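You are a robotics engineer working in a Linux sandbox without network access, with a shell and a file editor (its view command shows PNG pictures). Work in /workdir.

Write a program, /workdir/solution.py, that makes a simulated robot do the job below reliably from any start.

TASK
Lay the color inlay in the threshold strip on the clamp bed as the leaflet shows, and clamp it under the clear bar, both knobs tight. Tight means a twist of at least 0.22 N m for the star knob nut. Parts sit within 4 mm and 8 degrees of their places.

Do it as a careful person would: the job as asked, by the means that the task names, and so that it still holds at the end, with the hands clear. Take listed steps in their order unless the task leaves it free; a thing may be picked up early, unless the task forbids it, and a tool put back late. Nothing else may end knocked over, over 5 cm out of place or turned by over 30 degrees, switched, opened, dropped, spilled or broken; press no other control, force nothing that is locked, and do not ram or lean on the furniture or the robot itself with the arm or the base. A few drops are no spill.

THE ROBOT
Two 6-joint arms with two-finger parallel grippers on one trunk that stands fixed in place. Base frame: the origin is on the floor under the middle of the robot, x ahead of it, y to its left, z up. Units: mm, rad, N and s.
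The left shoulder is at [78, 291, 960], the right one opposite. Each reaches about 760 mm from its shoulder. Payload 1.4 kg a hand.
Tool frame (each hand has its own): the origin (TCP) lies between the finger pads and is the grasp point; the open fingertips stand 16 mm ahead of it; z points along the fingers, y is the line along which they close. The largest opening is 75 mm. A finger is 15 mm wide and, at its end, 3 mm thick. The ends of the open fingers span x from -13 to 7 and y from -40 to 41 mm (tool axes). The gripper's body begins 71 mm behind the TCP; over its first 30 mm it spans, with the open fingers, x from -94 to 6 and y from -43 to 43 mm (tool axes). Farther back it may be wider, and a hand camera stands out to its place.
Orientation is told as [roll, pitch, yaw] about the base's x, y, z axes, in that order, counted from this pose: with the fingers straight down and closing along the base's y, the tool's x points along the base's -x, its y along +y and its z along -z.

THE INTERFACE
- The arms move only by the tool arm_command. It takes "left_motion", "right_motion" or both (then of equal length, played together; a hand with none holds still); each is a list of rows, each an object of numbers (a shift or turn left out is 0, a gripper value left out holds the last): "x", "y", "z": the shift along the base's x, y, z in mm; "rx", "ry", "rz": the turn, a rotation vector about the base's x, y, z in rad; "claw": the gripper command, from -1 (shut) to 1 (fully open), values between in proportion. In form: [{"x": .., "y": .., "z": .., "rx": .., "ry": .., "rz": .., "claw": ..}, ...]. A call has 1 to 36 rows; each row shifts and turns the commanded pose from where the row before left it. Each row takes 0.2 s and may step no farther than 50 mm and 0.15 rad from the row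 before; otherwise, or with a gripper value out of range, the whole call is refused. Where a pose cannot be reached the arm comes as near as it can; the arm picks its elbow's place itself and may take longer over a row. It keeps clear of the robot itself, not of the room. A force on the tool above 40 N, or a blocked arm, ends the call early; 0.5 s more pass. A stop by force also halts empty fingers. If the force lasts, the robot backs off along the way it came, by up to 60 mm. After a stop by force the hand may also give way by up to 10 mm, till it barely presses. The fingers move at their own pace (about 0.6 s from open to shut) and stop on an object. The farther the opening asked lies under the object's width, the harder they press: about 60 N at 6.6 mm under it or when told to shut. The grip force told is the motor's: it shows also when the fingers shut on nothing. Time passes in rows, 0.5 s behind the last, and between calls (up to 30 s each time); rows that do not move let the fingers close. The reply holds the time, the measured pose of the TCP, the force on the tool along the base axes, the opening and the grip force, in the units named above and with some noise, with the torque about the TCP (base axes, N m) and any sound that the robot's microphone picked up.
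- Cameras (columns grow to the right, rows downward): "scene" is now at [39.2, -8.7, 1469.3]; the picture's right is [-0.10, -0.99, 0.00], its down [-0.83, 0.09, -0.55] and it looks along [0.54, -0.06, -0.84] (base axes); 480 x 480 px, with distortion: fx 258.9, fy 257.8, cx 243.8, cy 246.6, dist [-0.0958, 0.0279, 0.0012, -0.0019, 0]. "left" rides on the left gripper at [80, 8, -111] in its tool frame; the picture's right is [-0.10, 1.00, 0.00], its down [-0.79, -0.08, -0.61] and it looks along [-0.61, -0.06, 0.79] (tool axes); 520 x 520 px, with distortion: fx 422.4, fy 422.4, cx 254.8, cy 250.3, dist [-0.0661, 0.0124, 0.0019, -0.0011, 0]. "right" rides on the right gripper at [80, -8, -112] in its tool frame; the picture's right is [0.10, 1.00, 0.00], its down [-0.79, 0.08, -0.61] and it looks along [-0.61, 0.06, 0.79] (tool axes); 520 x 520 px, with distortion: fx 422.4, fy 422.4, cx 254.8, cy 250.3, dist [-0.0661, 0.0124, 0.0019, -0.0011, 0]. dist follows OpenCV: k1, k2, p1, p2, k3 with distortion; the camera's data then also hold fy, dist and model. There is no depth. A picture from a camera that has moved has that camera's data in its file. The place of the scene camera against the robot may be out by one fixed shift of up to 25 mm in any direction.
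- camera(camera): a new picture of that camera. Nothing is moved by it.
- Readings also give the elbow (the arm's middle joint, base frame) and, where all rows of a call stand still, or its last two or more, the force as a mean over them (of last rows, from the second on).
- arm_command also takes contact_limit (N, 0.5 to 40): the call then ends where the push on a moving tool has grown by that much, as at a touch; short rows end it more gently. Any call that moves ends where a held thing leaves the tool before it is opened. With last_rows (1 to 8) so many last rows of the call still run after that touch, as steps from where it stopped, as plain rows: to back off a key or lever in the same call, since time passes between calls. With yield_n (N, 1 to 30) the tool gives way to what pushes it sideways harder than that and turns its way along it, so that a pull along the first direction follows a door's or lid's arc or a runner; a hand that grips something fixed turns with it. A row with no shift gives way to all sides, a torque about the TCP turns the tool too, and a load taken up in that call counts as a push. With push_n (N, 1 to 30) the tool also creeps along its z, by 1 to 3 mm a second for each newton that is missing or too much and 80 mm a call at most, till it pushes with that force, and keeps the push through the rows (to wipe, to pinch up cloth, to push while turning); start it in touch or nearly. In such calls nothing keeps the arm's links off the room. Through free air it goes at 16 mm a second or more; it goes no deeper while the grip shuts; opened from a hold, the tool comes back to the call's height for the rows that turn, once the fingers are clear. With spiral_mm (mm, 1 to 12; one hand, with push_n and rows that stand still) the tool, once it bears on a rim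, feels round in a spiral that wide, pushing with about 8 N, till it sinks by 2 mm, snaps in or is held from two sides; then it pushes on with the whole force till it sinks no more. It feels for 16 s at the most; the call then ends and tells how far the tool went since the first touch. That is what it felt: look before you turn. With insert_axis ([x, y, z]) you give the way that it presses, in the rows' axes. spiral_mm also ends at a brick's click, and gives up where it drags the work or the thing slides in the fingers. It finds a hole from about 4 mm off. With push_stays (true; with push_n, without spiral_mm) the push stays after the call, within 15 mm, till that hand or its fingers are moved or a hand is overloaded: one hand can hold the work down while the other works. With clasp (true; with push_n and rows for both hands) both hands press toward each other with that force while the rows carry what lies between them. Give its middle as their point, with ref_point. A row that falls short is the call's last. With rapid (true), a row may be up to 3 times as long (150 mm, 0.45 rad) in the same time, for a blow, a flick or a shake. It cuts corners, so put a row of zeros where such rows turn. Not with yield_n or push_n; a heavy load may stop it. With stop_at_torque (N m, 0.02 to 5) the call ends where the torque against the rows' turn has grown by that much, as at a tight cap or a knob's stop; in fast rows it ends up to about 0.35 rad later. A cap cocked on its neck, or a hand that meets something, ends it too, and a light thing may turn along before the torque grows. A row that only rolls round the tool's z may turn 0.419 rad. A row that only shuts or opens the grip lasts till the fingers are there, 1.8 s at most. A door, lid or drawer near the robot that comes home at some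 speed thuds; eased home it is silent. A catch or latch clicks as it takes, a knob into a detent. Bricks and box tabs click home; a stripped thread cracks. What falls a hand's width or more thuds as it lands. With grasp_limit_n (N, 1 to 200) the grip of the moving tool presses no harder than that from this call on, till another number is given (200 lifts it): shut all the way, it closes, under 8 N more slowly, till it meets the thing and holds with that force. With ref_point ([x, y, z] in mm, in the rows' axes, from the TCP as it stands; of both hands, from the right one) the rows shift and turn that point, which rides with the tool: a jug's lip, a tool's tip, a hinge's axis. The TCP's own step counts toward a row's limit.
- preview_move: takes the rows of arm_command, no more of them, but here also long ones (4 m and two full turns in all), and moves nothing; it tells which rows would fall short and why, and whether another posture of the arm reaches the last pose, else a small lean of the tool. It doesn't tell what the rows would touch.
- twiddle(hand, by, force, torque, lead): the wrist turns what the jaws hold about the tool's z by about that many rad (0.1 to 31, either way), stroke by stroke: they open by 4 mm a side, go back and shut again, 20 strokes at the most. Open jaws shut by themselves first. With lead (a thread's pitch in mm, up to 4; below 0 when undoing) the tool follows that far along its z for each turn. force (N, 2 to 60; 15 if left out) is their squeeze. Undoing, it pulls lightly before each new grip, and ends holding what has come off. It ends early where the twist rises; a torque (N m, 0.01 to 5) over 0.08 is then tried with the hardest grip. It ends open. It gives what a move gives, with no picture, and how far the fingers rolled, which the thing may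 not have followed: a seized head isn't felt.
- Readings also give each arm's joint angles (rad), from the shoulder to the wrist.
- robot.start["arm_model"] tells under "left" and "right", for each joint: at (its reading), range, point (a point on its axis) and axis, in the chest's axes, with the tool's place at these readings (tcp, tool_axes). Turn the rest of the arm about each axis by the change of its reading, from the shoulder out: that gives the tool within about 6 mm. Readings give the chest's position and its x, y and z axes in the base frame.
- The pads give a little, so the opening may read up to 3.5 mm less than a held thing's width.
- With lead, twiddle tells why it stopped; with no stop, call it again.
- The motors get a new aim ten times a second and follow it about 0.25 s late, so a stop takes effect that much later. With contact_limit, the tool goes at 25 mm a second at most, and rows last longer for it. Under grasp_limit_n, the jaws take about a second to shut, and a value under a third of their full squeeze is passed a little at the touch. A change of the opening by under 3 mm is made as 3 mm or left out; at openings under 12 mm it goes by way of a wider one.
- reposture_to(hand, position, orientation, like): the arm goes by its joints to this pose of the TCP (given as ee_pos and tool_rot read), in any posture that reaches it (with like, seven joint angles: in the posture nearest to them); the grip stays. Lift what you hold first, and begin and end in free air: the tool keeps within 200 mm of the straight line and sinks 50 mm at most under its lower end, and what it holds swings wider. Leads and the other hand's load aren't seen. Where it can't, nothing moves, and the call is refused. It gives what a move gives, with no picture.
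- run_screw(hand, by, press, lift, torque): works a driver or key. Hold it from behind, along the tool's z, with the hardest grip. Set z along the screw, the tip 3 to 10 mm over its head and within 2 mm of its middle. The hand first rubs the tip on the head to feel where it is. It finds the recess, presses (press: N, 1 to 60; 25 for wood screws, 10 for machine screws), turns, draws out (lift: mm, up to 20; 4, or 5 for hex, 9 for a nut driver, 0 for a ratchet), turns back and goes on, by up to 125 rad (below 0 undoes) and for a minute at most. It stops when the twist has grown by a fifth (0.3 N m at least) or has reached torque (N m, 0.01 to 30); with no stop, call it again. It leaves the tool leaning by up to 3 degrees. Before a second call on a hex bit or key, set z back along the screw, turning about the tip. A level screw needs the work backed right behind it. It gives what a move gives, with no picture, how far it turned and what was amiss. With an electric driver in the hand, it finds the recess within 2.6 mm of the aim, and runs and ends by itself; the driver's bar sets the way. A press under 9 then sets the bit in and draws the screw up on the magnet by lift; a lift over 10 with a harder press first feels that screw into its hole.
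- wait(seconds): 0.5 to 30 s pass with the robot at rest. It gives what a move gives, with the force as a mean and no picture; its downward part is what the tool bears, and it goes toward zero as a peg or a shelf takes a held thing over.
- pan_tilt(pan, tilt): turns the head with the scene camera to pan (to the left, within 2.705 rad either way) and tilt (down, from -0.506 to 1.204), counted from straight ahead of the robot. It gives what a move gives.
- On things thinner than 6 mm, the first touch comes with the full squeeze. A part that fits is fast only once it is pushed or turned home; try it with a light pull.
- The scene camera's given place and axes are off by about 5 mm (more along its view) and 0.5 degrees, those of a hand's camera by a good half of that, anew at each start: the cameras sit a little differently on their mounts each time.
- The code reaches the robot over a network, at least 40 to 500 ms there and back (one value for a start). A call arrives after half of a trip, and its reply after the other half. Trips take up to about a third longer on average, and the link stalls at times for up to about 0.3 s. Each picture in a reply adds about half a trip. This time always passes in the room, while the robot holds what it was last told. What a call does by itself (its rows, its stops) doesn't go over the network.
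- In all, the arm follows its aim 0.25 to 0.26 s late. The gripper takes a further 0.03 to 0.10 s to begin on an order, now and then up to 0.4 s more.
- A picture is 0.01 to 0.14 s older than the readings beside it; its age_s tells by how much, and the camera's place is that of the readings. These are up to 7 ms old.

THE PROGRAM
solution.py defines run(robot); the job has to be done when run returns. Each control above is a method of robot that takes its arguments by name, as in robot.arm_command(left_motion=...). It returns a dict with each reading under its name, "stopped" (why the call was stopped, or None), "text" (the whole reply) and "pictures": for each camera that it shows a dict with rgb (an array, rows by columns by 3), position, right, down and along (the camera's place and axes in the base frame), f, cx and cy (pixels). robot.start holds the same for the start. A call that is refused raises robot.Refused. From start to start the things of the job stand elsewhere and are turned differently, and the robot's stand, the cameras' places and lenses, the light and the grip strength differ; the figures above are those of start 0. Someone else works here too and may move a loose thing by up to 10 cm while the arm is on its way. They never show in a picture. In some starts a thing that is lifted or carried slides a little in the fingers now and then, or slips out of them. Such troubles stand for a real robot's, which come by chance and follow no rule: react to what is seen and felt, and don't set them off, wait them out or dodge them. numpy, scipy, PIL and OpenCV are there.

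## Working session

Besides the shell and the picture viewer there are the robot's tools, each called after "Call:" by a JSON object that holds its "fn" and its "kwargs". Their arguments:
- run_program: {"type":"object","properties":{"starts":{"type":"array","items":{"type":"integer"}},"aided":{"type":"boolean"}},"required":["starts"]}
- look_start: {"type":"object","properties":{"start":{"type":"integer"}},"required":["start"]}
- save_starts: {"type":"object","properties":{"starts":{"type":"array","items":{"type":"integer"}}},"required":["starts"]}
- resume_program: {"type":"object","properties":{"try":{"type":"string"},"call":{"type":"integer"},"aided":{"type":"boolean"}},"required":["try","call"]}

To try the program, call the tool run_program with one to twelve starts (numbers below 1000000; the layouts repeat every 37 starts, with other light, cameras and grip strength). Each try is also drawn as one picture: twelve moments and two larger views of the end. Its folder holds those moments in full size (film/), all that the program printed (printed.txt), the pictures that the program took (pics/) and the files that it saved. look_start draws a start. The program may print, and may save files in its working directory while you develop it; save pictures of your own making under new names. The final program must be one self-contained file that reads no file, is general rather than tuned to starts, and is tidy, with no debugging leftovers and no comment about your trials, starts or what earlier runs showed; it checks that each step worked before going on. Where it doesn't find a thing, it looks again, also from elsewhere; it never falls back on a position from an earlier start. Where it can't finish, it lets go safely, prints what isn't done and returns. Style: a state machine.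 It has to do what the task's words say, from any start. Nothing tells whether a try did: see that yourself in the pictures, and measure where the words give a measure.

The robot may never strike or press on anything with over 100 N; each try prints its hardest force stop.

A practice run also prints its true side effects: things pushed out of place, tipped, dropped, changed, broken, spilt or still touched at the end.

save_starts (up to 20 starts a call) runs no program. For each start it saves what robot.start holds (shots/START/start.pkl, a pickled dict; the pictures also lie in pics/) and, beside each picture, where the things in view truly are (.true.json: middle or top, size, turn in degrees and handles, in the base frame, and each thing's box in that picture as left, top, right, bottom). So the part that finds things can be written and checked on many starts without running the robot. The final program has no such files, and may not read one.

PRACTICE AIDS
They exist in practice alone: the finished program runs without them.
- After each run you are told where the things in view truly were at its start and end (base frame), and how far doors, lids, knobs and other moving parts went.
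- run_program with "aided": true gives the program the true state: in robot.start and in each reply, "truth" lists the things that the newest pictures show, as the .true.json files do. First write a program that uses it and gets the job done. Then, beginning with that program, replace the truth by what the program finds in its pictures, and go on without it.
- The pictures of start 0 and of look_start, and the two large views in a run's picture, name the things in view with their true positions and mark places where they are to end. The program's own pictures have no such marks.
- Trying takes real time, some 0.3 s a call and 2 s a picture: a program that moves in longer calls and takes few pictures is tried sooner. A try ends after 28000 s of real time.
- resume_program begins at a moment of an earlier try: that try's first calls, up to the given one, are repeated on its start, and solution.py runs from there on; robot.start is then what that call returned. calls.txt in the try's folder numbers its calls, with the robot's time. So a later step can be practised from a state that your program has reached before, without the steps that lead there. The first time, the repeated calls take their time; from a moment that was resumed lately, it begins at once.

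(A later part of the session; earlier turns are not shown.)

View /tmp/m.png

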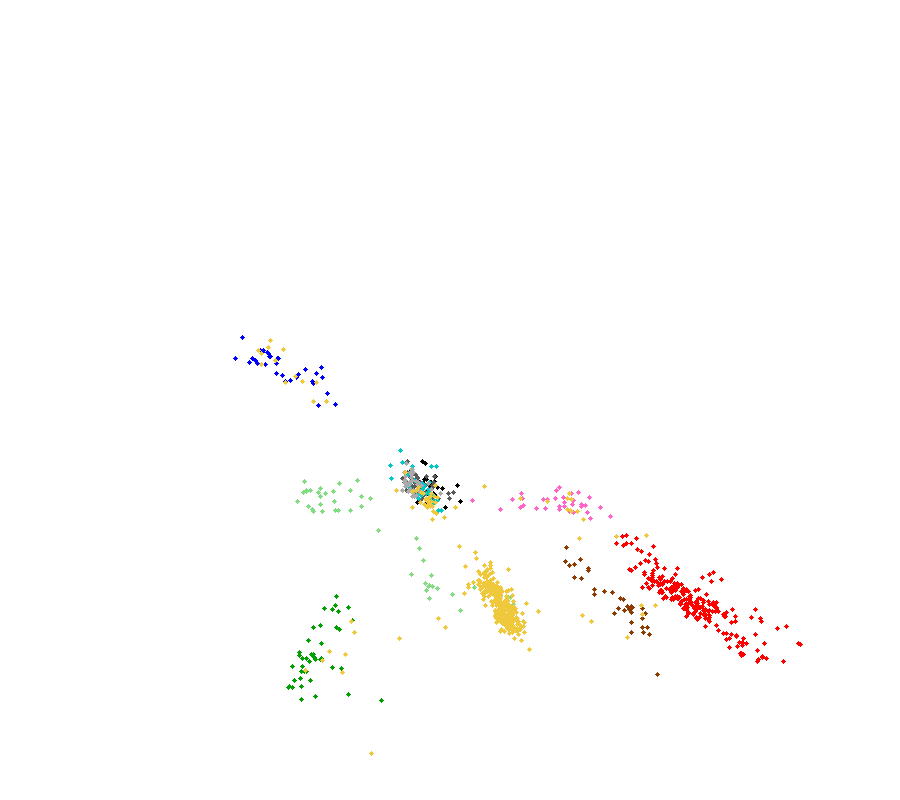

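```bash
cd /workdir && wc -l src/*.py && cat src/00_head.py src/10_geom.py src/20_arm.py
```

```text
   12 src/00_head.py
  158 src/10_geom.py
  243 src/20_arm.py
  108 src/30_view.py
   46 src/40_things.py
  122 src/50_fit.py
  238 src/60_bench.py
  927 total
"""Lays the colour inlay in the threshold strip and clamps it under the clear bar."""

import collections
import itertools
import math

import cv2
import numpy as np
from scipy.optimize import least_squares
from scipy.spatial import ConvexHull
from scipy.spatial.transform import Rotation

# ----------------------------------------------------------------- geometry

UP = np.array([0.0, 0.0, 1.0])
FINGERS_DOWN = np.diag([-1.0, 1.0, -1.0])


def spin(axis, angle):
    """The rotation about axis 0, 1 or 2; an array of angles gives an array of rotations."""
    R = np.zeros(np.shape(angle) + (3, 3))
    i, j = (axis + 1) % 3, (axis + 2) % 3
    R[..., axis, axis] = 1
    R[..., i, i] = R[..., j, j] = np.cos(angle)
    R[..., j, i] = np.sin(angle)
    R[..., i, j] = -R[..., j, i]
    return R


def rot_x(angle):
    return spin(0, angle)


def rot_y(angle):
    return spin(1, angle)


def rot_z(angle):
    return spin(2, angle)


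def rot_exp(v):
    v = np.asarray(v, float)
    angle = np.linalg.norm(v, axis=-1)[..., None, None]
    K = np.cross(np.eye(3), v[..., None, :])
    return np.eye(3) + np.sinc(angle / math.pi) * K + np.sinc(angle / math.tau) ** 2 / 2 * K @ K


def rot_log(R):
    return Rotation.from_matrix(R.reshape(-1, 3, 3)).as_rotvec().reshape(R.shape[:-1])


def unit(v):
    v = np.asarray(v, float)
    return v / (np.linalg.norm(v, axis=-1, keepdims=True) + 1e-12)


def wrap(a, period=math.tau):
    return (a + period / 2) % period - period / 2


def pose(p=(0, 0, 0), R=np.eye(3)):
    T = np.zeros(np.broadcast_shapes(np.shape(p)[:-1], np.shape(R)[:-2]) + (4, 4))
    T[..., :3, 3], T[..., :3, :3], T[..., 3, 3] = p, R, 1
    return T


def inverse(T):
    R = np.swapaxes(T[..., :3, :3], -1, -2)
    return pose(-(R @ T[..., :3, 3:])[..., 0], R)


def apply(T, points):
    moved = np.asarray(points, float) @ np.swapaxes(T[..., :3, :3], -1, -2)
    return moved + (T[:3, 3] if T.ndim == 2 else T[..., None, :3, 3])


def shifted(T, d):
    return pose(T[..., :3, 3] + d, T[..., :3, :3])


def nudged(T, x):
    """T shifted by x[:3] and turned by x[3:] about its own origin, in the parent's axes."""
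    return pose(T[..., :3, 3] + x[..., :3], rot_exp(x[..., 3:]) @ T[..., :3, :3])


def offset(T, origin):
    """The x for which nudged(origin, x) is T."""
    turn = rot_log(T[..., :3, :3] @ np.swapaxes(origin[..., :3, :3], -1, -2))
    return np.concatenate([T[..., :3, 3] - origin[..., :3, 3], turn], axis=-1)


def distance(A, B):
    x = offset(A, B)
    return np.linalg.norm(x[:3]), np.linalg.norm(x[3:])


def heading(T):
    return math.atan2(T[1, 0], T[0, 0])


def tilt(T):
    return math.acos(np.clip(T[2, 2], -1, 1))


def attitude(yaw, lean=0.0, roll=0.0):
    """Hand turned by yaw, leaning about its closing axis, which roll takes out of level."""
    return rot_z(yaw) @ rot_x(roll) @ rot_y(lean) @ FINGERS_DOWN


def grid(*axes):
    """Every combination of the given values, as one flat array for each axis."""
    return [a.ravel() for a in np.meshgrid(*axes, indexing="ij")]


def degrees(first, last, step):
    return np.radians(np.arange(first, last + step / 2, step))


def logistic(x):
    return 1 / (1 + np.exp(-np.clip(x, -30, 30)))


class Solid:
    """A convex body with points sampled along its edges."""

    def __init__(self, corners, spacing=2.0, fillet=0.0):
        hull = ConvexHull(corners)
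        self.corners = hull.points[hull.vertices]
        self.fillet = fillet
        planes = []
        for e in hull.equations:
            if not any(e[:3] @ p[:3] > 0.99999 for p in planes):
                planes.append(e)
        self.planes = np.array(planes)
        on = abs(self.corners @ self.planes[:, :3].T + self.planes[:, 3]) < 0.02
        rows = []
        for i, j in itertools.combinations(range(len(self.corners)), 2):
            faces = np.nonzero(on[i] & on[j])[0]
            if len(faces) == 2:
                a, d = self.corners[i], self.corners[j] - self.corners[i]
                count = max(1, int(np.linalg.norm(d) / spacing))
                normals = self.planes[faces, :3].ravel()
                rows += [np.r_[a + d * k / (count + 1), unit(d), normals] for k in range(1, count + 1)]
        self.points, self.tangents, self.face_a, self.face_b = np.split(np.array(rows), 4, axis=1)

    def hides(self, eye, points, margin=0.0):
        """Whether the sight lines from eye to the points pass through the body (its own frame)."""
        grown = self.planes[:, 3] - self.fillet - margin
        start = self.planes[:, :3] @ eye + grown
        rate = (points - eye) @ self.planes[:, :3].T
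        t = -start / np.where(abs(rate) < 1e-9, 1e-9, rate)
        enter = np.where(rate < 0, t, 0).max(axis=1)
        leave = np.where(rate >= 0, t, 1).min(axis=1)
        return enter < leave


def prism(outline, low, high):
    return [(x, y, z) for x, y in outline for z in (low, high)]


def box(length, width, low, high):
    return prism([(i * length / 2, j * width / 2) for i in (-1, 1) for j in (-1, 1)], low, high)


def lathe(profile, centre=(0, 0), sides=16):
    turns = np.arange(sides) * 2 * math.pi / sides
    return [(centre[0] + r * math.cos(a), centre[1] + r * math.sin(a), z) for r, z in profile for a in turns]




# ----------------------------------------------------------------- the arms

UPPER_ARM, FOREARM, FOREARM_BEND = 264.0, math.hypot(245, 60), math.atan2(60, 245)
SHOULDER_LINK, WRIST_LINK = 20.0, 74.0
TCP_FROM_WRIST = np.array([43.8, 0.0, 166.3])
JOINT_LOW = np.array([-2.583, -1.536, 0.035, -1.536, 0.035, -2.059])
JOINT_HIGH = np.array([3.019, 2.059, 3.054, 1.536, 3.107, 2.059])
FULL_OPENING = 75.0
UNMODELLED = np.diag(np.array([0.4, 0.4, 0.4, 0.001, 0.001, 0.001]) ** 2)


class Setback(Exception):
    """A step did not work out; the state machine decides how to go on."""


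def shoulder(side):
    return np.array([60.0, -300.0 * side, 960.0])


def forward(side, q):
    """Tool poses in the base frame for joint angles q (the six that move)."""
    swing, lift, elbow, wrist, sideways, roll = np.moveaxis(q, -1, 0)
    tip, fore = lift + elbow + wrist - math.pi, lift + elbow - FOREARM_BEND
    out = SHOULDER_LINK + UPPER_ARM * np.sin(lift) + FOREARM * np.sin(fore) - WRIST_LINK * np.sin(tip)
    up = UPPER_ARM * np.cos(lift) + FOREARM * np.cos(fore) - WRIST_LINK * np.cos(tip)
    R = rot_z(side * swing) @ rot_y(tip) @ rot_x(side * (math.pi / 2 - sideways)) @ rot_z(-side * roll)
    R = R @ FINGERS_DOWN
    p = np.stack([out * np.cos(swing), side * out * np.sin(swing), up], axis=-1)
    return pose(p + shoulder(side) + R @ TCP_FROM_WRIST, R)


def backward(side, T):
    """Joint angles for tool poses, and how far the elbow is from stretched out, in mm."""
    w = T[..., :3, 3] - T[..., :3, :3] @ TCP_FROM_WRIST - shoulder(side)
    swing = np.arctan2(w[..., 1], w[..., 0])
    R = rot_z(-swing) @ T[..., :3, :3]
    tip, sideways = np.arctan2(-R[..., 0, 2], -R[..., 2, 2]), np.arcsin(np.clip(R[..., 1, 2], -1, 1))
    R = rot_x(-sideways) @ rot_y(-tip) @ R @ FINGERS_DOWN
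    out = np.hypot(w[..., 0], w[..., 1]) - SHOULDER_LINK + WRIST_LINK * np.sin(tip)
    up = w[..., 2] + WRIST_LINK * np.cos(tip)
    span = np.hypot(out, up)
    bend = np.arccos(np.clip((span ** 2 - UPPER_ARM ** 2 - FOREARM ** 2) / (2 * UPPER_ARM * FOREARM), -1, 1))
    lift = np.arctan2(out, up) - np.arctan2(FOREARM * np.sin(bend), UPPER_ARM + FOREARM * np.cos(bend))
    elbow = bend + FOREARM_BEND
    roll = -side * np.arctan2(R[..., 1, 0], R[..., 0, 0])
    q = [side * swing, lift, elbow, tip + math.pi - lift - elbow, math.pi / 2 - side * sideways, roll]
    return np.stack(q, axis=-1), UPPER_ARM + FOREARM - span


def gravity_torques(side, q):
    """Rough torques of the arm's own weight on its joints, in N m."""
    swing, lift, elbow, wrist, sideways, roll = np.moveaxis(q, -1, 0)
    tip = lift + elbow + wrist - math.pi
    upper, fore = UPPER_ARM * np.sin(lift), FOREARM * np.sin(lift + elbow - FOREARM_BEND)
    bent = rot_y(tip) @ rot_x(side * (math.pi / 2 - sideways))
    R = bent @ rot_z(-side * roll) @ FINGERS_DOWN
    hand = R @ np.array([20.0, 0.0, 60.0])
    moment = np.cross(hand, -0.9 * UP)
    at_wrist = 0.9 * hand[..., 0] - 1.15 * WRIST_LINK * np.sin(tip)
    at_elbow = at_wrist + 2.0 * fore
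    torques = [0 * swing, at_elbow + 3.3 * upper, at_elbow, at_wrist,
               -side * (moment * bent[..., 0]).sum(-1), side * (moment * R[..., 2]).sum(-1)]
    return np.stack(torques, axis=-1) / 102


class Calibration:
    """Where a hand truly is on the bench, given its joint readings; learnt from pictures.

    The unknowns are the joints' zero errors, their sag under load and their play, small
    displacements of the arm's foot and of the hand on the wrist, and a smooth drift of the hand's
    place with the posture, which is largest where the elbow is nearly straight.
    """

    ZERO, SAG, PLAY, FOOT, FLANGE, DRIFT = (slice(6 * k, 6 * k + 6 if k < 5 else None) for k in range(6))
    SPREAD = np.r_[[0.03] * 6, 1e-6, 0.003, 0.003, 0.015, 0.02, 0.02, 0.002, [0.0007] * 5,
                   [18.0] * 3, [0.012] * 3, [1.0] * 3, [0.004] * 3,
                   np.outer([1.5] * 6 + [0], [1, 1, 1]).ravel() + np.r_[[0] * 18, 6, 1, 2]]

    def __init__(self, side, base):
        self.side, self.base = side, base
        self.x = np.zeros(len(self.SPREAD))
        self.covariance = np.diag(self.SPREAD ** 2)
        self.sightings = []
        self.slack = np.zeros(6)
        self.last_miss = np.eye(4)

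    def moved(self, change):
        """Follows each joint through its play, from -1 to 1."""
        self.slack = np.clip(self.slack + change / 0.004, -1, 1)

    def modelled(self, q, slack, x):
        straight = np.logaddexp(0, (0.98 - q[..., 2:3]) / 0.04) * 0.1
        shapes = np.concatenate([q - (0.2, 0.8, 1.0, 1.1, 1.57, 0.0), straight], axis=-1) * (1, 1, 1, 1, 1, 0.3, 1)
        drift = (shapes[..., None] * x[..., self.DRIFT].reshape(*x.shape[:-1], 7, 3)).sum(axis=-2)
        true = q + x[..., self.ZERO] + x[..., self.SAG] * gravity_torques(self.side, q) + x[..., self.PLAY] * slack
        T = shifted(forward(self.side, true), (rot_z(self.side * q[..., 0]) @ drift[..., None])[..., 0])
        foot = pose(shoulder(self.side))
        return self.base @ nudged(foot, x[..., self.FOOT]) @ inverse(foot) @ T @ nudged(np.eye(4), x[..., self.FLANGE])

    def slopes(self, q, slack):
        steps = self.SPREAD * 1e-3
        T = self.modelled(q[:, None], slack[:, None], self.x + np.diag(steps))
        return np.swapaxes(offset(T, self.modelled(q, slack, self.x)[:, None]), 1, 2) / steps

    def tool(self, q):
        return self.modelled(q, self.slack, self.x) @ self.last_miss

    def joints(self, T):
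        """The readings at which the tool is truly at T, and whether the arm can get there."""
        told = inverse(self.base) @ T
        for _ in range(4):
            q, spare = backward(self.side, told)
            told = forward(self.side, q) @ inverse(self.tool(q)) @ T
        q, spare = backward(self.side, told)
        inside = np.all((q > JOINT_LOW + 0.05) & (q < JOINT_HIGH - 0.05), axis=-1)
        return q, inside & (spare > 4)

    def noise(self, J):
        loose = J[..., self.ZERO] * (0.0015, 0.0005, 0.0005, 0.0015, 0.0012, 0.0012)
        return loose @ np.swapaxes(loose, -1, -2) + UNMODELLED

    def doubt(self, q):
        J = self.slopes(q[None], self.slack[None])[0]
        return J @ self.covariance @ J.T + self.noise(J)

    def learn(self, q, T, information):
        """Takes in that the tool was seen at T."""
        noise = self.noise(self.slopes(q[None], self.slack[None])[0])
        weight = np.linalg.inv(np.eye(6) + information @ noise) @ information
        self.sightings.append((q, self.slack, T, (weight + weight.T) / 2))
        Q, slack, seen, W = (np.array(column) for column in zip(*self.sightings[-120:]))
        prior = np.diag(self.SPREAD ** -2.0)
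        for _ in range(3):
            J, e = self.slopes(Q, slack), offset(self.modelled(Q, slack, self.x), seen)
            trust = 1 / (1 + np.einsum("ni,nij,nj->n", e, W, e) / 40)
            JW = np.swapaxes(J, 1, 2) @ W * trust[:, None, None]
            self.covariance = np.linalg.inv(prior + (JW @ J).sum(axis=0))
            self.x = self.x - self.covariance @ (prior @ self.x + np.einsum("naj,nj->a", JW, e))
        self.last_miss = inverse(self.modelled(q, self.slack, self.x)) @ T


def blend(A, B, shares):
    return nudged(A, np.outer(shares, offset(B, A)))


def eased(count):
    """Shares of a way for count rows, with a gentle start and end."""
    speed = np.minimum(1, np.minimum(np.arange(1, count + 1), np.arange(count, 0, -1)) / 3)
    return np.cumsum(speed) / speed.sum()


class Arm:
    """Moves one arm through true poses on the bench and keeps track of what it was last told."""

    def __init__(self, robot, name):
        self.robot, self.name = robot, name
        self.side = 1 if name == "right" else -1
        self.model = Calibration(self.side, np.eye(4))
        self.reading = forward(self.side, np.delete(robot.start[name + "_joint angles"], 2))
        self.read(robot.start)
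        self.aim = self.reading
        self.told_mount = inverse(self.reading) @ View(robot.start["pictures"][name]).told
        self.mount = self.told_mount
        self.held = self.in_hand = None

    def read(self, reply):
        R = Rotation.from_euler("xyz", reply[self.name + "_tool_rot"]).as_matrix()
        self.arrive(pose(reply[self.name + "_ee_pos"], R @ FINGERS_DOWN))
        self.opening = float(reply[self.name + "_grip_width"])
        self.moment = np.array(reply[self.name + "_moment"], float)

    def arrive(self, reading):
        before, self.reading = self.q, reading
        self.model.moved(self.q - before)

    @property
    def q(self):
        return backward(self.side, self.reading)[0]

    @property
    def tool(self):
        return self.model.tool(self.q)

    @property
    def goal(self):
        """Where the tool would truly be if it had got to its aim."""
        return self.model.tool(backward(self.side, self.aim)[0])

    def reaches(self, T):
        return self.model.joints(T)[1]

    def told(self, T):
        return forward(self.side, self.model.joints(T)[0])

    def send(self, aims, rest=1, opening=None, **options):
        """One row for each aim. Returns why the rows were stopped, if they were."""
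        steps = [np.zeros(6)] * rest
        if len(aims):
            steps = list(offset(np.array(aims), np.array([self.aim, *aims[:-1]]))) + steps
            self.aim = aims[-1]
        rows = [dict(zip(("x", "y", "z", "rx", "ry", "rz"), map(float, step))) for step in steps]
        if opening is not None:
            rows[0]["claw"] = float(np.clip(2 * opening / FULL_OPENING - 1, -1, 1))
        for first in range(0, len(rows), 36):
            reply = self.robot.arm_command(**{self.name + "_motion": rows[first:first + 36]}, **options)
            self.read(reply)
            if reply["stopped"]:
                self.aim = self.reading
                return reply["stopped"]
        return None

    def play(self, aims, **options):
        stopped = self.send(aims, **options)
        if stopped:
            raise Setback(f"the {self.name} arm was stopped: {stopped}")

    def sweep(self, way, step=40.0, **options):
        """Follows way(shares), a curve of told poses, in as few rows as the step allows."""
        for count in itertools.count(1):
            aims = way(eased(count))
            x = offset(aims, np.array([way(np.zeros(1))[0], *aims[:-1]]))
            if np.linalg.norm(x[:, :3], axis=1).max() < step and np.linalg.norm(x[:, 3:], axis=1).max() < 0.12:
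                return self.play(aims, **options)

    def slide(self, T, step=10.0, **options):
        """Takes the aim straight to the true pose T."""
        start, end = self.aim, self.told(T)
        self.sweep(lambda shares: blend(start, end, shares), step, **options)

    def settle(self, T, within=0.5, axes=(1, 1, 0.5), tries=6):
        """Creeps up on T in free air, against the joints' friction."""
        for attempt in range(tries):
            error = offset(self.told(T), self.reading)
            if np.linalg.norm(error[:3] * axes) < within and np.linalg.norm(error[3:]) < 0.012:
                return
            gain = 0.8 if attempt == 0 else 0.55
            self.play(blend(self.aim, nudged(self.aim, gain * error), np.arange(1, 5) / 4), rest=2)

    def set_opening(self, opening, force=200):
        self.play([], opening=opening, grasp_limit_n=force)
        self.play([], rest=2)
```

```bash
cd /workdir && cat src/30_view.py src/40_things.py src/50_fit.py
```

```text
# ----------------------------------------------------------------- pictures


class View:
    """One picture, with the pose of its camera and the pixels that the hand leaves free."""

    def __init__(self, picture, T=None):
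        self.image = picture["rgb"].astype(np.float32)
        self.size = self.image.shape[1::-1]
        self.focal = np.array([picture["f"], picture.get("fy", picture["f"])], float)
        self.centre = np.array([picture["cx"], picture["cy"]], float)
        self.dist = np.array(picture.get("dist", np.zeros(5)), float)
        u, _, vt = np.linalg.svd(np.array([picture["right"], picture["down"], picture["along"]], float).T)
        self.told = pose(picture["position"], u @ vt)
        self.T = self.told if T is None else T
        self.free = np.ones(self.image.shape[:2], np.uint8)

    def pixels(self, local):
        """Pixels of points in the camera's frame; those out of sight land far outside."""
        depth = np.maximum(local[..., 2], 1e-3)
        x, y = np.clip(local[..., 0] / depth, -1.6, 1.6), np.clip(local[..., 1] / depth, -1.6, 1.6)
        k1, k2, p1, p2, k3 = self.dist
        r2 = x * x + y * y
        k = 1 + r2 * (k1 + r2 * (k2 + r2 * k3))
        bent = [x * k + 2 * p1 * x * y + p2 * (r2 + 2 * x * x), y * k + p1 * (r2 + 2 * y * y) + 2 * p2 * x * y]
        return np.stack(bent, axis=-1) * self.focal + self.centre

    def project(self, points):
        return self.pixels(apply(inverse(self.T), points))

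    def rays(self, pixels):
        """Sight lines in the camera's frame, scaled to a depth of one."""
        K = np.array([[self.focal[0], 0, self.centre[0]], [0, self.focal[1], self.centre[1]], [0, 0, 1]])
        flat = cv2.undistortPoints(np.array(pixels, float).reshape(-1, 1, 2), K, self.dist).reshape(-1, 2)
        return np.c_[flat, np.ones(len(flat))]

    def on_level(self, pixels, z):
        d = self.rays(pixels) @ self.T[:3, :3].T
        return self.T[:3, 3] + d * ((z - self.T[2, 3]) / np.minimum(d[:, 2], -1e-3))[:, None]

    def is_free(self, pixels, border=4):
        u, v = np.moveaxis(np.rint(pixels).astype(int), -1, 0)
        inside = (u >= border) & (v >= border) & (u < self.size[0] - border) & (v < self.size[1] - border)
        return inside & (self.free[v * inside, u * inside] > 0)

    def sample(self, pixels, image=None):
        at = np.asarray(pixels, np.float32)
        image = self.image if image is None else image
        return cv2.remap(image, at[..., 0], at[..., 1], cv2.INTER_LINEAR, borderMode=cv2.BORDER_REPLICATE)


def edge_points(solid, eye, creases=False):
    """The outline of a solid as seen from eye: points, tangents, outward directions, crease flags."""
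    sight = unit(solid.points - eye)
    a, b = -(solid.face_a * sight).sum(1), -(solid.face_b * sight).sum(1)
    crease = np.minimum(a, b) > 0.15
    keep = ((a > 0) != (b > 0)) | (crease & creases)
    out = unit(np.cross(solid.tangents, sight))
    out *= np.where((out * (solid.face_a + solid.face_b)).sum(1) < 0, -1, 1)[:, None]
    points = solid.points + solid.fillet * out
    return points[keep], solid.tangents[keep], out[keep], crease[keep]


def find_edges(view, T, points, tangents, out, reach, likeness=None, gap=2.5):
    """Searches across each model edge point for the picture's edge.

    Returns the points that were in sight, the lines found (in the camera's frame, scaled so that
    line . point / depth is a distance in pixels) and the strength of each edge.
    """
    M = inverse(view.T) @ T
    at = view.pixels(apply(M, points))
    along = unit(view.pixels(apply(M, points + 0.2 * tangents)) - at)
    across = along[:, ::-1] * [1, -1]
    across *= np.where((across * (view.pixels(apply(M, points + 0.2 * out)) - at)).sum(1) < 0, -1, 1)[:, None]
    seen = view.is_free(at) & (apply(M, points)[:, 2] > 20)
    if not seen.any():
        return np.zeros((0, 3)), np.zeros((0, 3)), np.zeros(0)
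    points, at, along, across = points[seen], at[seen], along[seen], across[seen]
    pad = int(2 * gap)
    steps = np.arange(-int(2 * reach) - pad, int(2 * reach) + pad + 1) / 2
    probes = at[:, None] + steps[:, None] * across[:, None]
    profile = sum(view.sample(probes + k * along[:, None]) for k in (-1.5, -0.5, 0.5, 1.5)) / 4
    n = len(steps)
    slope = np.linalg.norm(profile[:, pad + 2:n - pad + 2] - profile[:, pad - 2:n - pad - 2], axis=2)
    score = np.minimum(slope, 40 + 0.15 * slope) * view.is_free(probes[:, pad:-pad], 2)
    if likeness is not None:
        score = score * likeness(profile[:, :-2 * pad], profile[:, 2 * pad:])
    score[:, 1:-1] *= (slope[:, 1:-1] >= slope[:, :-2]) & (slope[:, 1:-1] >= slope[:, 2:])
    steps = steps[pad:-pad]
    best = 1 + np.argmax((score * np.exp(-0.5 * (steps / reach) ** 2))[:, 1:-1], axis=1)
    rows = np.arange(len(best))
    before, peak, after = (slope[rows, best + k] for k in (-1, 0, 1))
    fine = np.clip(0.25 * (before - after) / np.minimum(before - 2 * peak + after, -1e-6), -0.25, 0.25)
    found = at + (steps[best] + fine)[:, None] * across
    lines = np.cross(view.rays(found), view.rays(found + along))
    lines *= view.focal[0] / np.linalg.norm(lines[:, :2], axis=1, keepdims=True)
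    return points, lines, score[rows, best]


def edge_errors(M, points, lines):
    """Pixel distances of model points from their lines, and the derivatives by nudged(M, x)."""
    arm = points @ M[:3, :3].T
    local = arm + M[:3, 3]
    errors = (lines * local).sum(1) / local[:, 2]
    slope = (lines - errors[:, None] * UP) / local[:, 2:]
    return errors, np.c_[slope, np.cross(arm, slope)]




# ----------------------------------------------------------------- the things of the job
# The bench frame has the base's axes, and its origin on the board under the middle of the bed.
# Each thing's own frame has its length along x and its origin in the middle of its underside.

BOARD_HEIGHT, TABLE = 752.0, -12.0
BED_TOP, STUD_TOP, STUD_PLACE, STUD_RADIUS = 18.0, 61.0, 152.3, 4.0
STRIP_SIZE, GROOVE_SIZE = (264.0, 55.6, 13.0), (241.4, 30.6, 3.0)
BAR_SIZE = (336.0, 34.0, 12.0)
PIECE_WIDTH, PIECE_HEIGHT = 30.0, 12.5
KNOB_HEIGHT, HUB_HEIGHT, HUB_RADIUS, LOBE_RADIUS = 23.0, 9.0, 10.0, 19.5
ACROSS = pose(R=rot_z(-math.pi / 2))
HALF_TURN = pose(R=rot_z(math.pi))

BED = Solid(box(92.4, 340.4, 1.8, BED_TOP - 1.8), 4.0, fillet=1.8)
BOARD = Solid(np.add(box(308.0, 798.0, TABLE + 1, -1.0), (-20, 0, 0)), 6.0, fillet=1.0)
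PINS = [Solid(lathe([(4, BED_TOP), (4, BED_TOP + 5), (2, BED_TOP + 8)], centre), 1.5)
        for centre in [(0, 136.9), (0, -136.9), *itertools.product((-32.5, 32.5), (-95.3, 95.3))]]
STUDS = [Solid(lathe([(STUD_RADIUS, BED_TOP), (STUD_RADIUS, 57), (3, 58.5)], (0, y)), 2.0)
         for y in (STUD_PLACE, -STUD_PLACE)]

# The leaflet's pattern, in the order of laying: for the left half of the groove, each piece's
# middle and the ends of its far and near sides. The right half is the same, turned half round.
PATTERN = [
    ("black", -105, (-15, 15), (-15, 3)),
    ("pink", -84, (-6, 18), (-18, 6)),
    ("green", -60, (-6, 6), (-18, 18)),
    ("brown", -36, (-18, 18), (-6, 6)),
    ("blue", -12, (-6, 18), (-18, 6)),
]

# One finger, with y counted outward from its pad.
FINGER_OUTER = np.array([[5.64, 3.22, 13.17], [5.84, 7.55, -11.96], [6.13, 24.87, -53.99]])
FINGER_INNER = np.array([[-7.49, -0.52, 12.38], [-51.3, 2.24, -35.8]])
FINGER_TIP = np.array([[4.22, 0.21, 16.97], [4.92, 2.03, 18.02]])
FINGER_LENGTH = 17.0


def both_fingers(points, opening):
    points = np.asarray(points, float) + (0, opening / 2, 0)
    return points, points * (1, -1, 1)


def between(a, b, shares):
    return np.add(a, np.outer(shares, np.subtract(b, a)))


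# ----------------------------------------------------------------- fitting shapes to pictures

Fit = collections.namedtuple("Fit", "T information share count")


def spread(*sigmas):
    return np.diag(np.array(sigmas, float) ** 2)


def narrowing(reach):
    return [*np.geomspace(reach, 2, 1 + int(math.log2(reach))), 2]


def fit_edges(views, T, outline, doubt, reaches, centre=None):
    """Moves a shape from pose T until its outline lies on the edges in the pictures.

    outline(view, eye, reach) yields (points, tangents, outward directions, likeness) in the shape's
    frame. doubt is the covariance of the pose about centre. The share of the fit is the part of
    the outline in sight that found its edge.
    """
    centre, prior = T if centre is None else centre, np.linalg.inv(doubt)
    information, share, count = np.zeros((6, 6)), 0.0, 0
    for reach in reaches:
        matches, expected = [], 0
        for view in views:
            eye = apply(inverse(T), view.T[:3, 3])
            for points, tangents, out, likeness in outline(view, eye, reach):
                points, lines, strength = find_edges(view, T, points, tangents, out, reach, likeness)
                expected += len(points)
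                matches.append((view.T, points[strength > 6], lines[strength > 6]))
        if sum(len(points) for _, points, _ in matches) < 6:
            return Fit(T, np.zeros((6, 6)), 0.0, 0)
        for _ in range(4):
            errors, slopes = [], []
            for camera, points, lines in matches:
                e, J = edge_errors(inverse(camera) @ T, points, lines)
                errors.append(e)
                slopes.append(J @ np.kron(np.eye(2), camera[:3, :3].T))
            e, J = np.concatenate(errors), np.vstack(slopes)
            w = 1 / (1 + (e / max(0.6, reach / 3)) ** 2) / max(1.8, reach / 3) ** 2
            information = J.T @ (J * w[:, None])
            T = nudged(T, -np.linalg.solve(information + prior, J.T @ (w * e) + prior @ offset(T, centre)))
        count = int((abs(e) < 1.2).sum())
        share = count / expected
    return Fit(T, information, share, count)


DIRECTIONS = np.stack([np.cos(degrees(0, 345, 15)), np.sin(degrees(0, 345, 15))])


def extent(points):
    """How far a cloud of picture points reaches in each direction."""
    return (points @ DIRECTIONS).max(axis=-2)


class Blob:
    """A patch of one colour, by its extent on the camera's undistorted picture plane."""

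    def __init__(self, view, mask):
        contour = max(cv2.findContours(mask, cv2.RETR_EXTERNAL, cv2.CHAIN_APPROX_NONE)[0], key=len)
        self.view, self.mask, self.area = view, mask, int(mask.sum())
        rim = contour[:, 0].astype(float)
        reach = view.rays(rim)[:, :2] @ DIRECTIONS * view.focal[0]
        self.extent = reach.max(axis=0) + 0.4
        self.whole = view.is_free(rim[reach.argmax(axis=0)] + 3 * DIRECTIONS.T, 1)
        self.middle = np.argwhere(mask).mean(axis=0)[::-1]

    def errors(self, corners, T):
        """By how many pixels the shape at T oversteps the patch; where that is cut off, only falling short counts."""
        local = apply(inverse(self.view.T) @ T, corners)
        over = extent(local[..., :2] / np.maximum(local[..., 2:], 10)) * self.view.focal[0] - self.extent
        return np.where(self.whole, over, np.minimum(over, 0))

    def fit(self, corners, T, doubt):
        root = np.linalg.cholesky(doubt)

        def residuals(z):
            return np.r_[self.errors(corners, nudged(T, root @ z)) / 1.5, z]

        best = least_squares(residuals, np.zeros(6), loss="soft_l1", max_nfev=25)
        return nudged(T, root @ best.x), best.cost


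def blobs(view, mask, smallest):
    mask = cv2.morphologyEx(mask.astype(np.uint8) & view.free, cv2.MORPH_OPEN, np.ones((3, 3), np.uint8))
    count, labels, stats, _ = cv2.connectedComponentsWithStats(mask, connectivity=4)
    found = [Blob(view, (labels == k).astype(np.uint8)) for k in range(1, count) if stats[k, 4] >= smallest]
    return sorted(found, key=lambda blob: -blob.area)


def finger_outline(opening):
    shares = np.linspace(0.15, 0.85, 12)
    edges = [(*FINGER_OUTER[:2], (0, 1, 0), shares), (*FINGER_OUTER[1:], (0, 1, 0), shares),
             (*FINGER_INNER, (0, -1, 0), shares), (*FINGER_TIP, (0, 0, 1), (0.4, 0.6))]
    points = np.vstack([between(a, b, s) for a, b, _, s in edges])
    tangents = np.vstack([np.tile(unit(b - a), (len(s), 1)) for a, b, _, s in edges])
    out = np.vstack([np.tile(o, (len(s), 1)) for _, _, o, s in edges])

    def darker_inside(inside, outside):
        return np.clip((outside.sum(-1) - inside.sum(-1)) / 150, 0, 1) * (inside.max(-1) < 110)

    parts = [np.vstack(both_fingers(a, w)) for a, w in ((points, opening), (tangents, 0), (out, 0))]
    return lambda view, eye, reach: [(*parts, darker_inside)]


def find_mount(arm, picture):
    """Where the camera sits on the hand, from where it sees the open fingers."""
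    view = View(picture, np.eye(4))
    doubt = spread(3, 3, 3, 0.002, 0.002, 0.002)
    fit = fit_edges([view], inverse(arm.told_mount), finger_outline(arm.opening), doubt, (22, 14, 8, 4, 3))
    return inverse(fit.T), fit.share


def hide_fingers(view, arm):
    covered = np.zeros_like(view.free)
    finger = np.vstack([FINGER_TIP, FINGER_OUTER, [(6, 32, -70), (-60, 2, -60)], FINGER_INNER[::-1]])
    for corners in both_fingers(finger, arm.opening):
        cv2.fillPoly(covered, [np.int32(view.pixels(apply(inverse(arm.mount), corners)))], 1)
    covered[372:] = 1
    view.free = 1 - cv2.dilate(covered, np.ones((9, 9), np.uint8))
```

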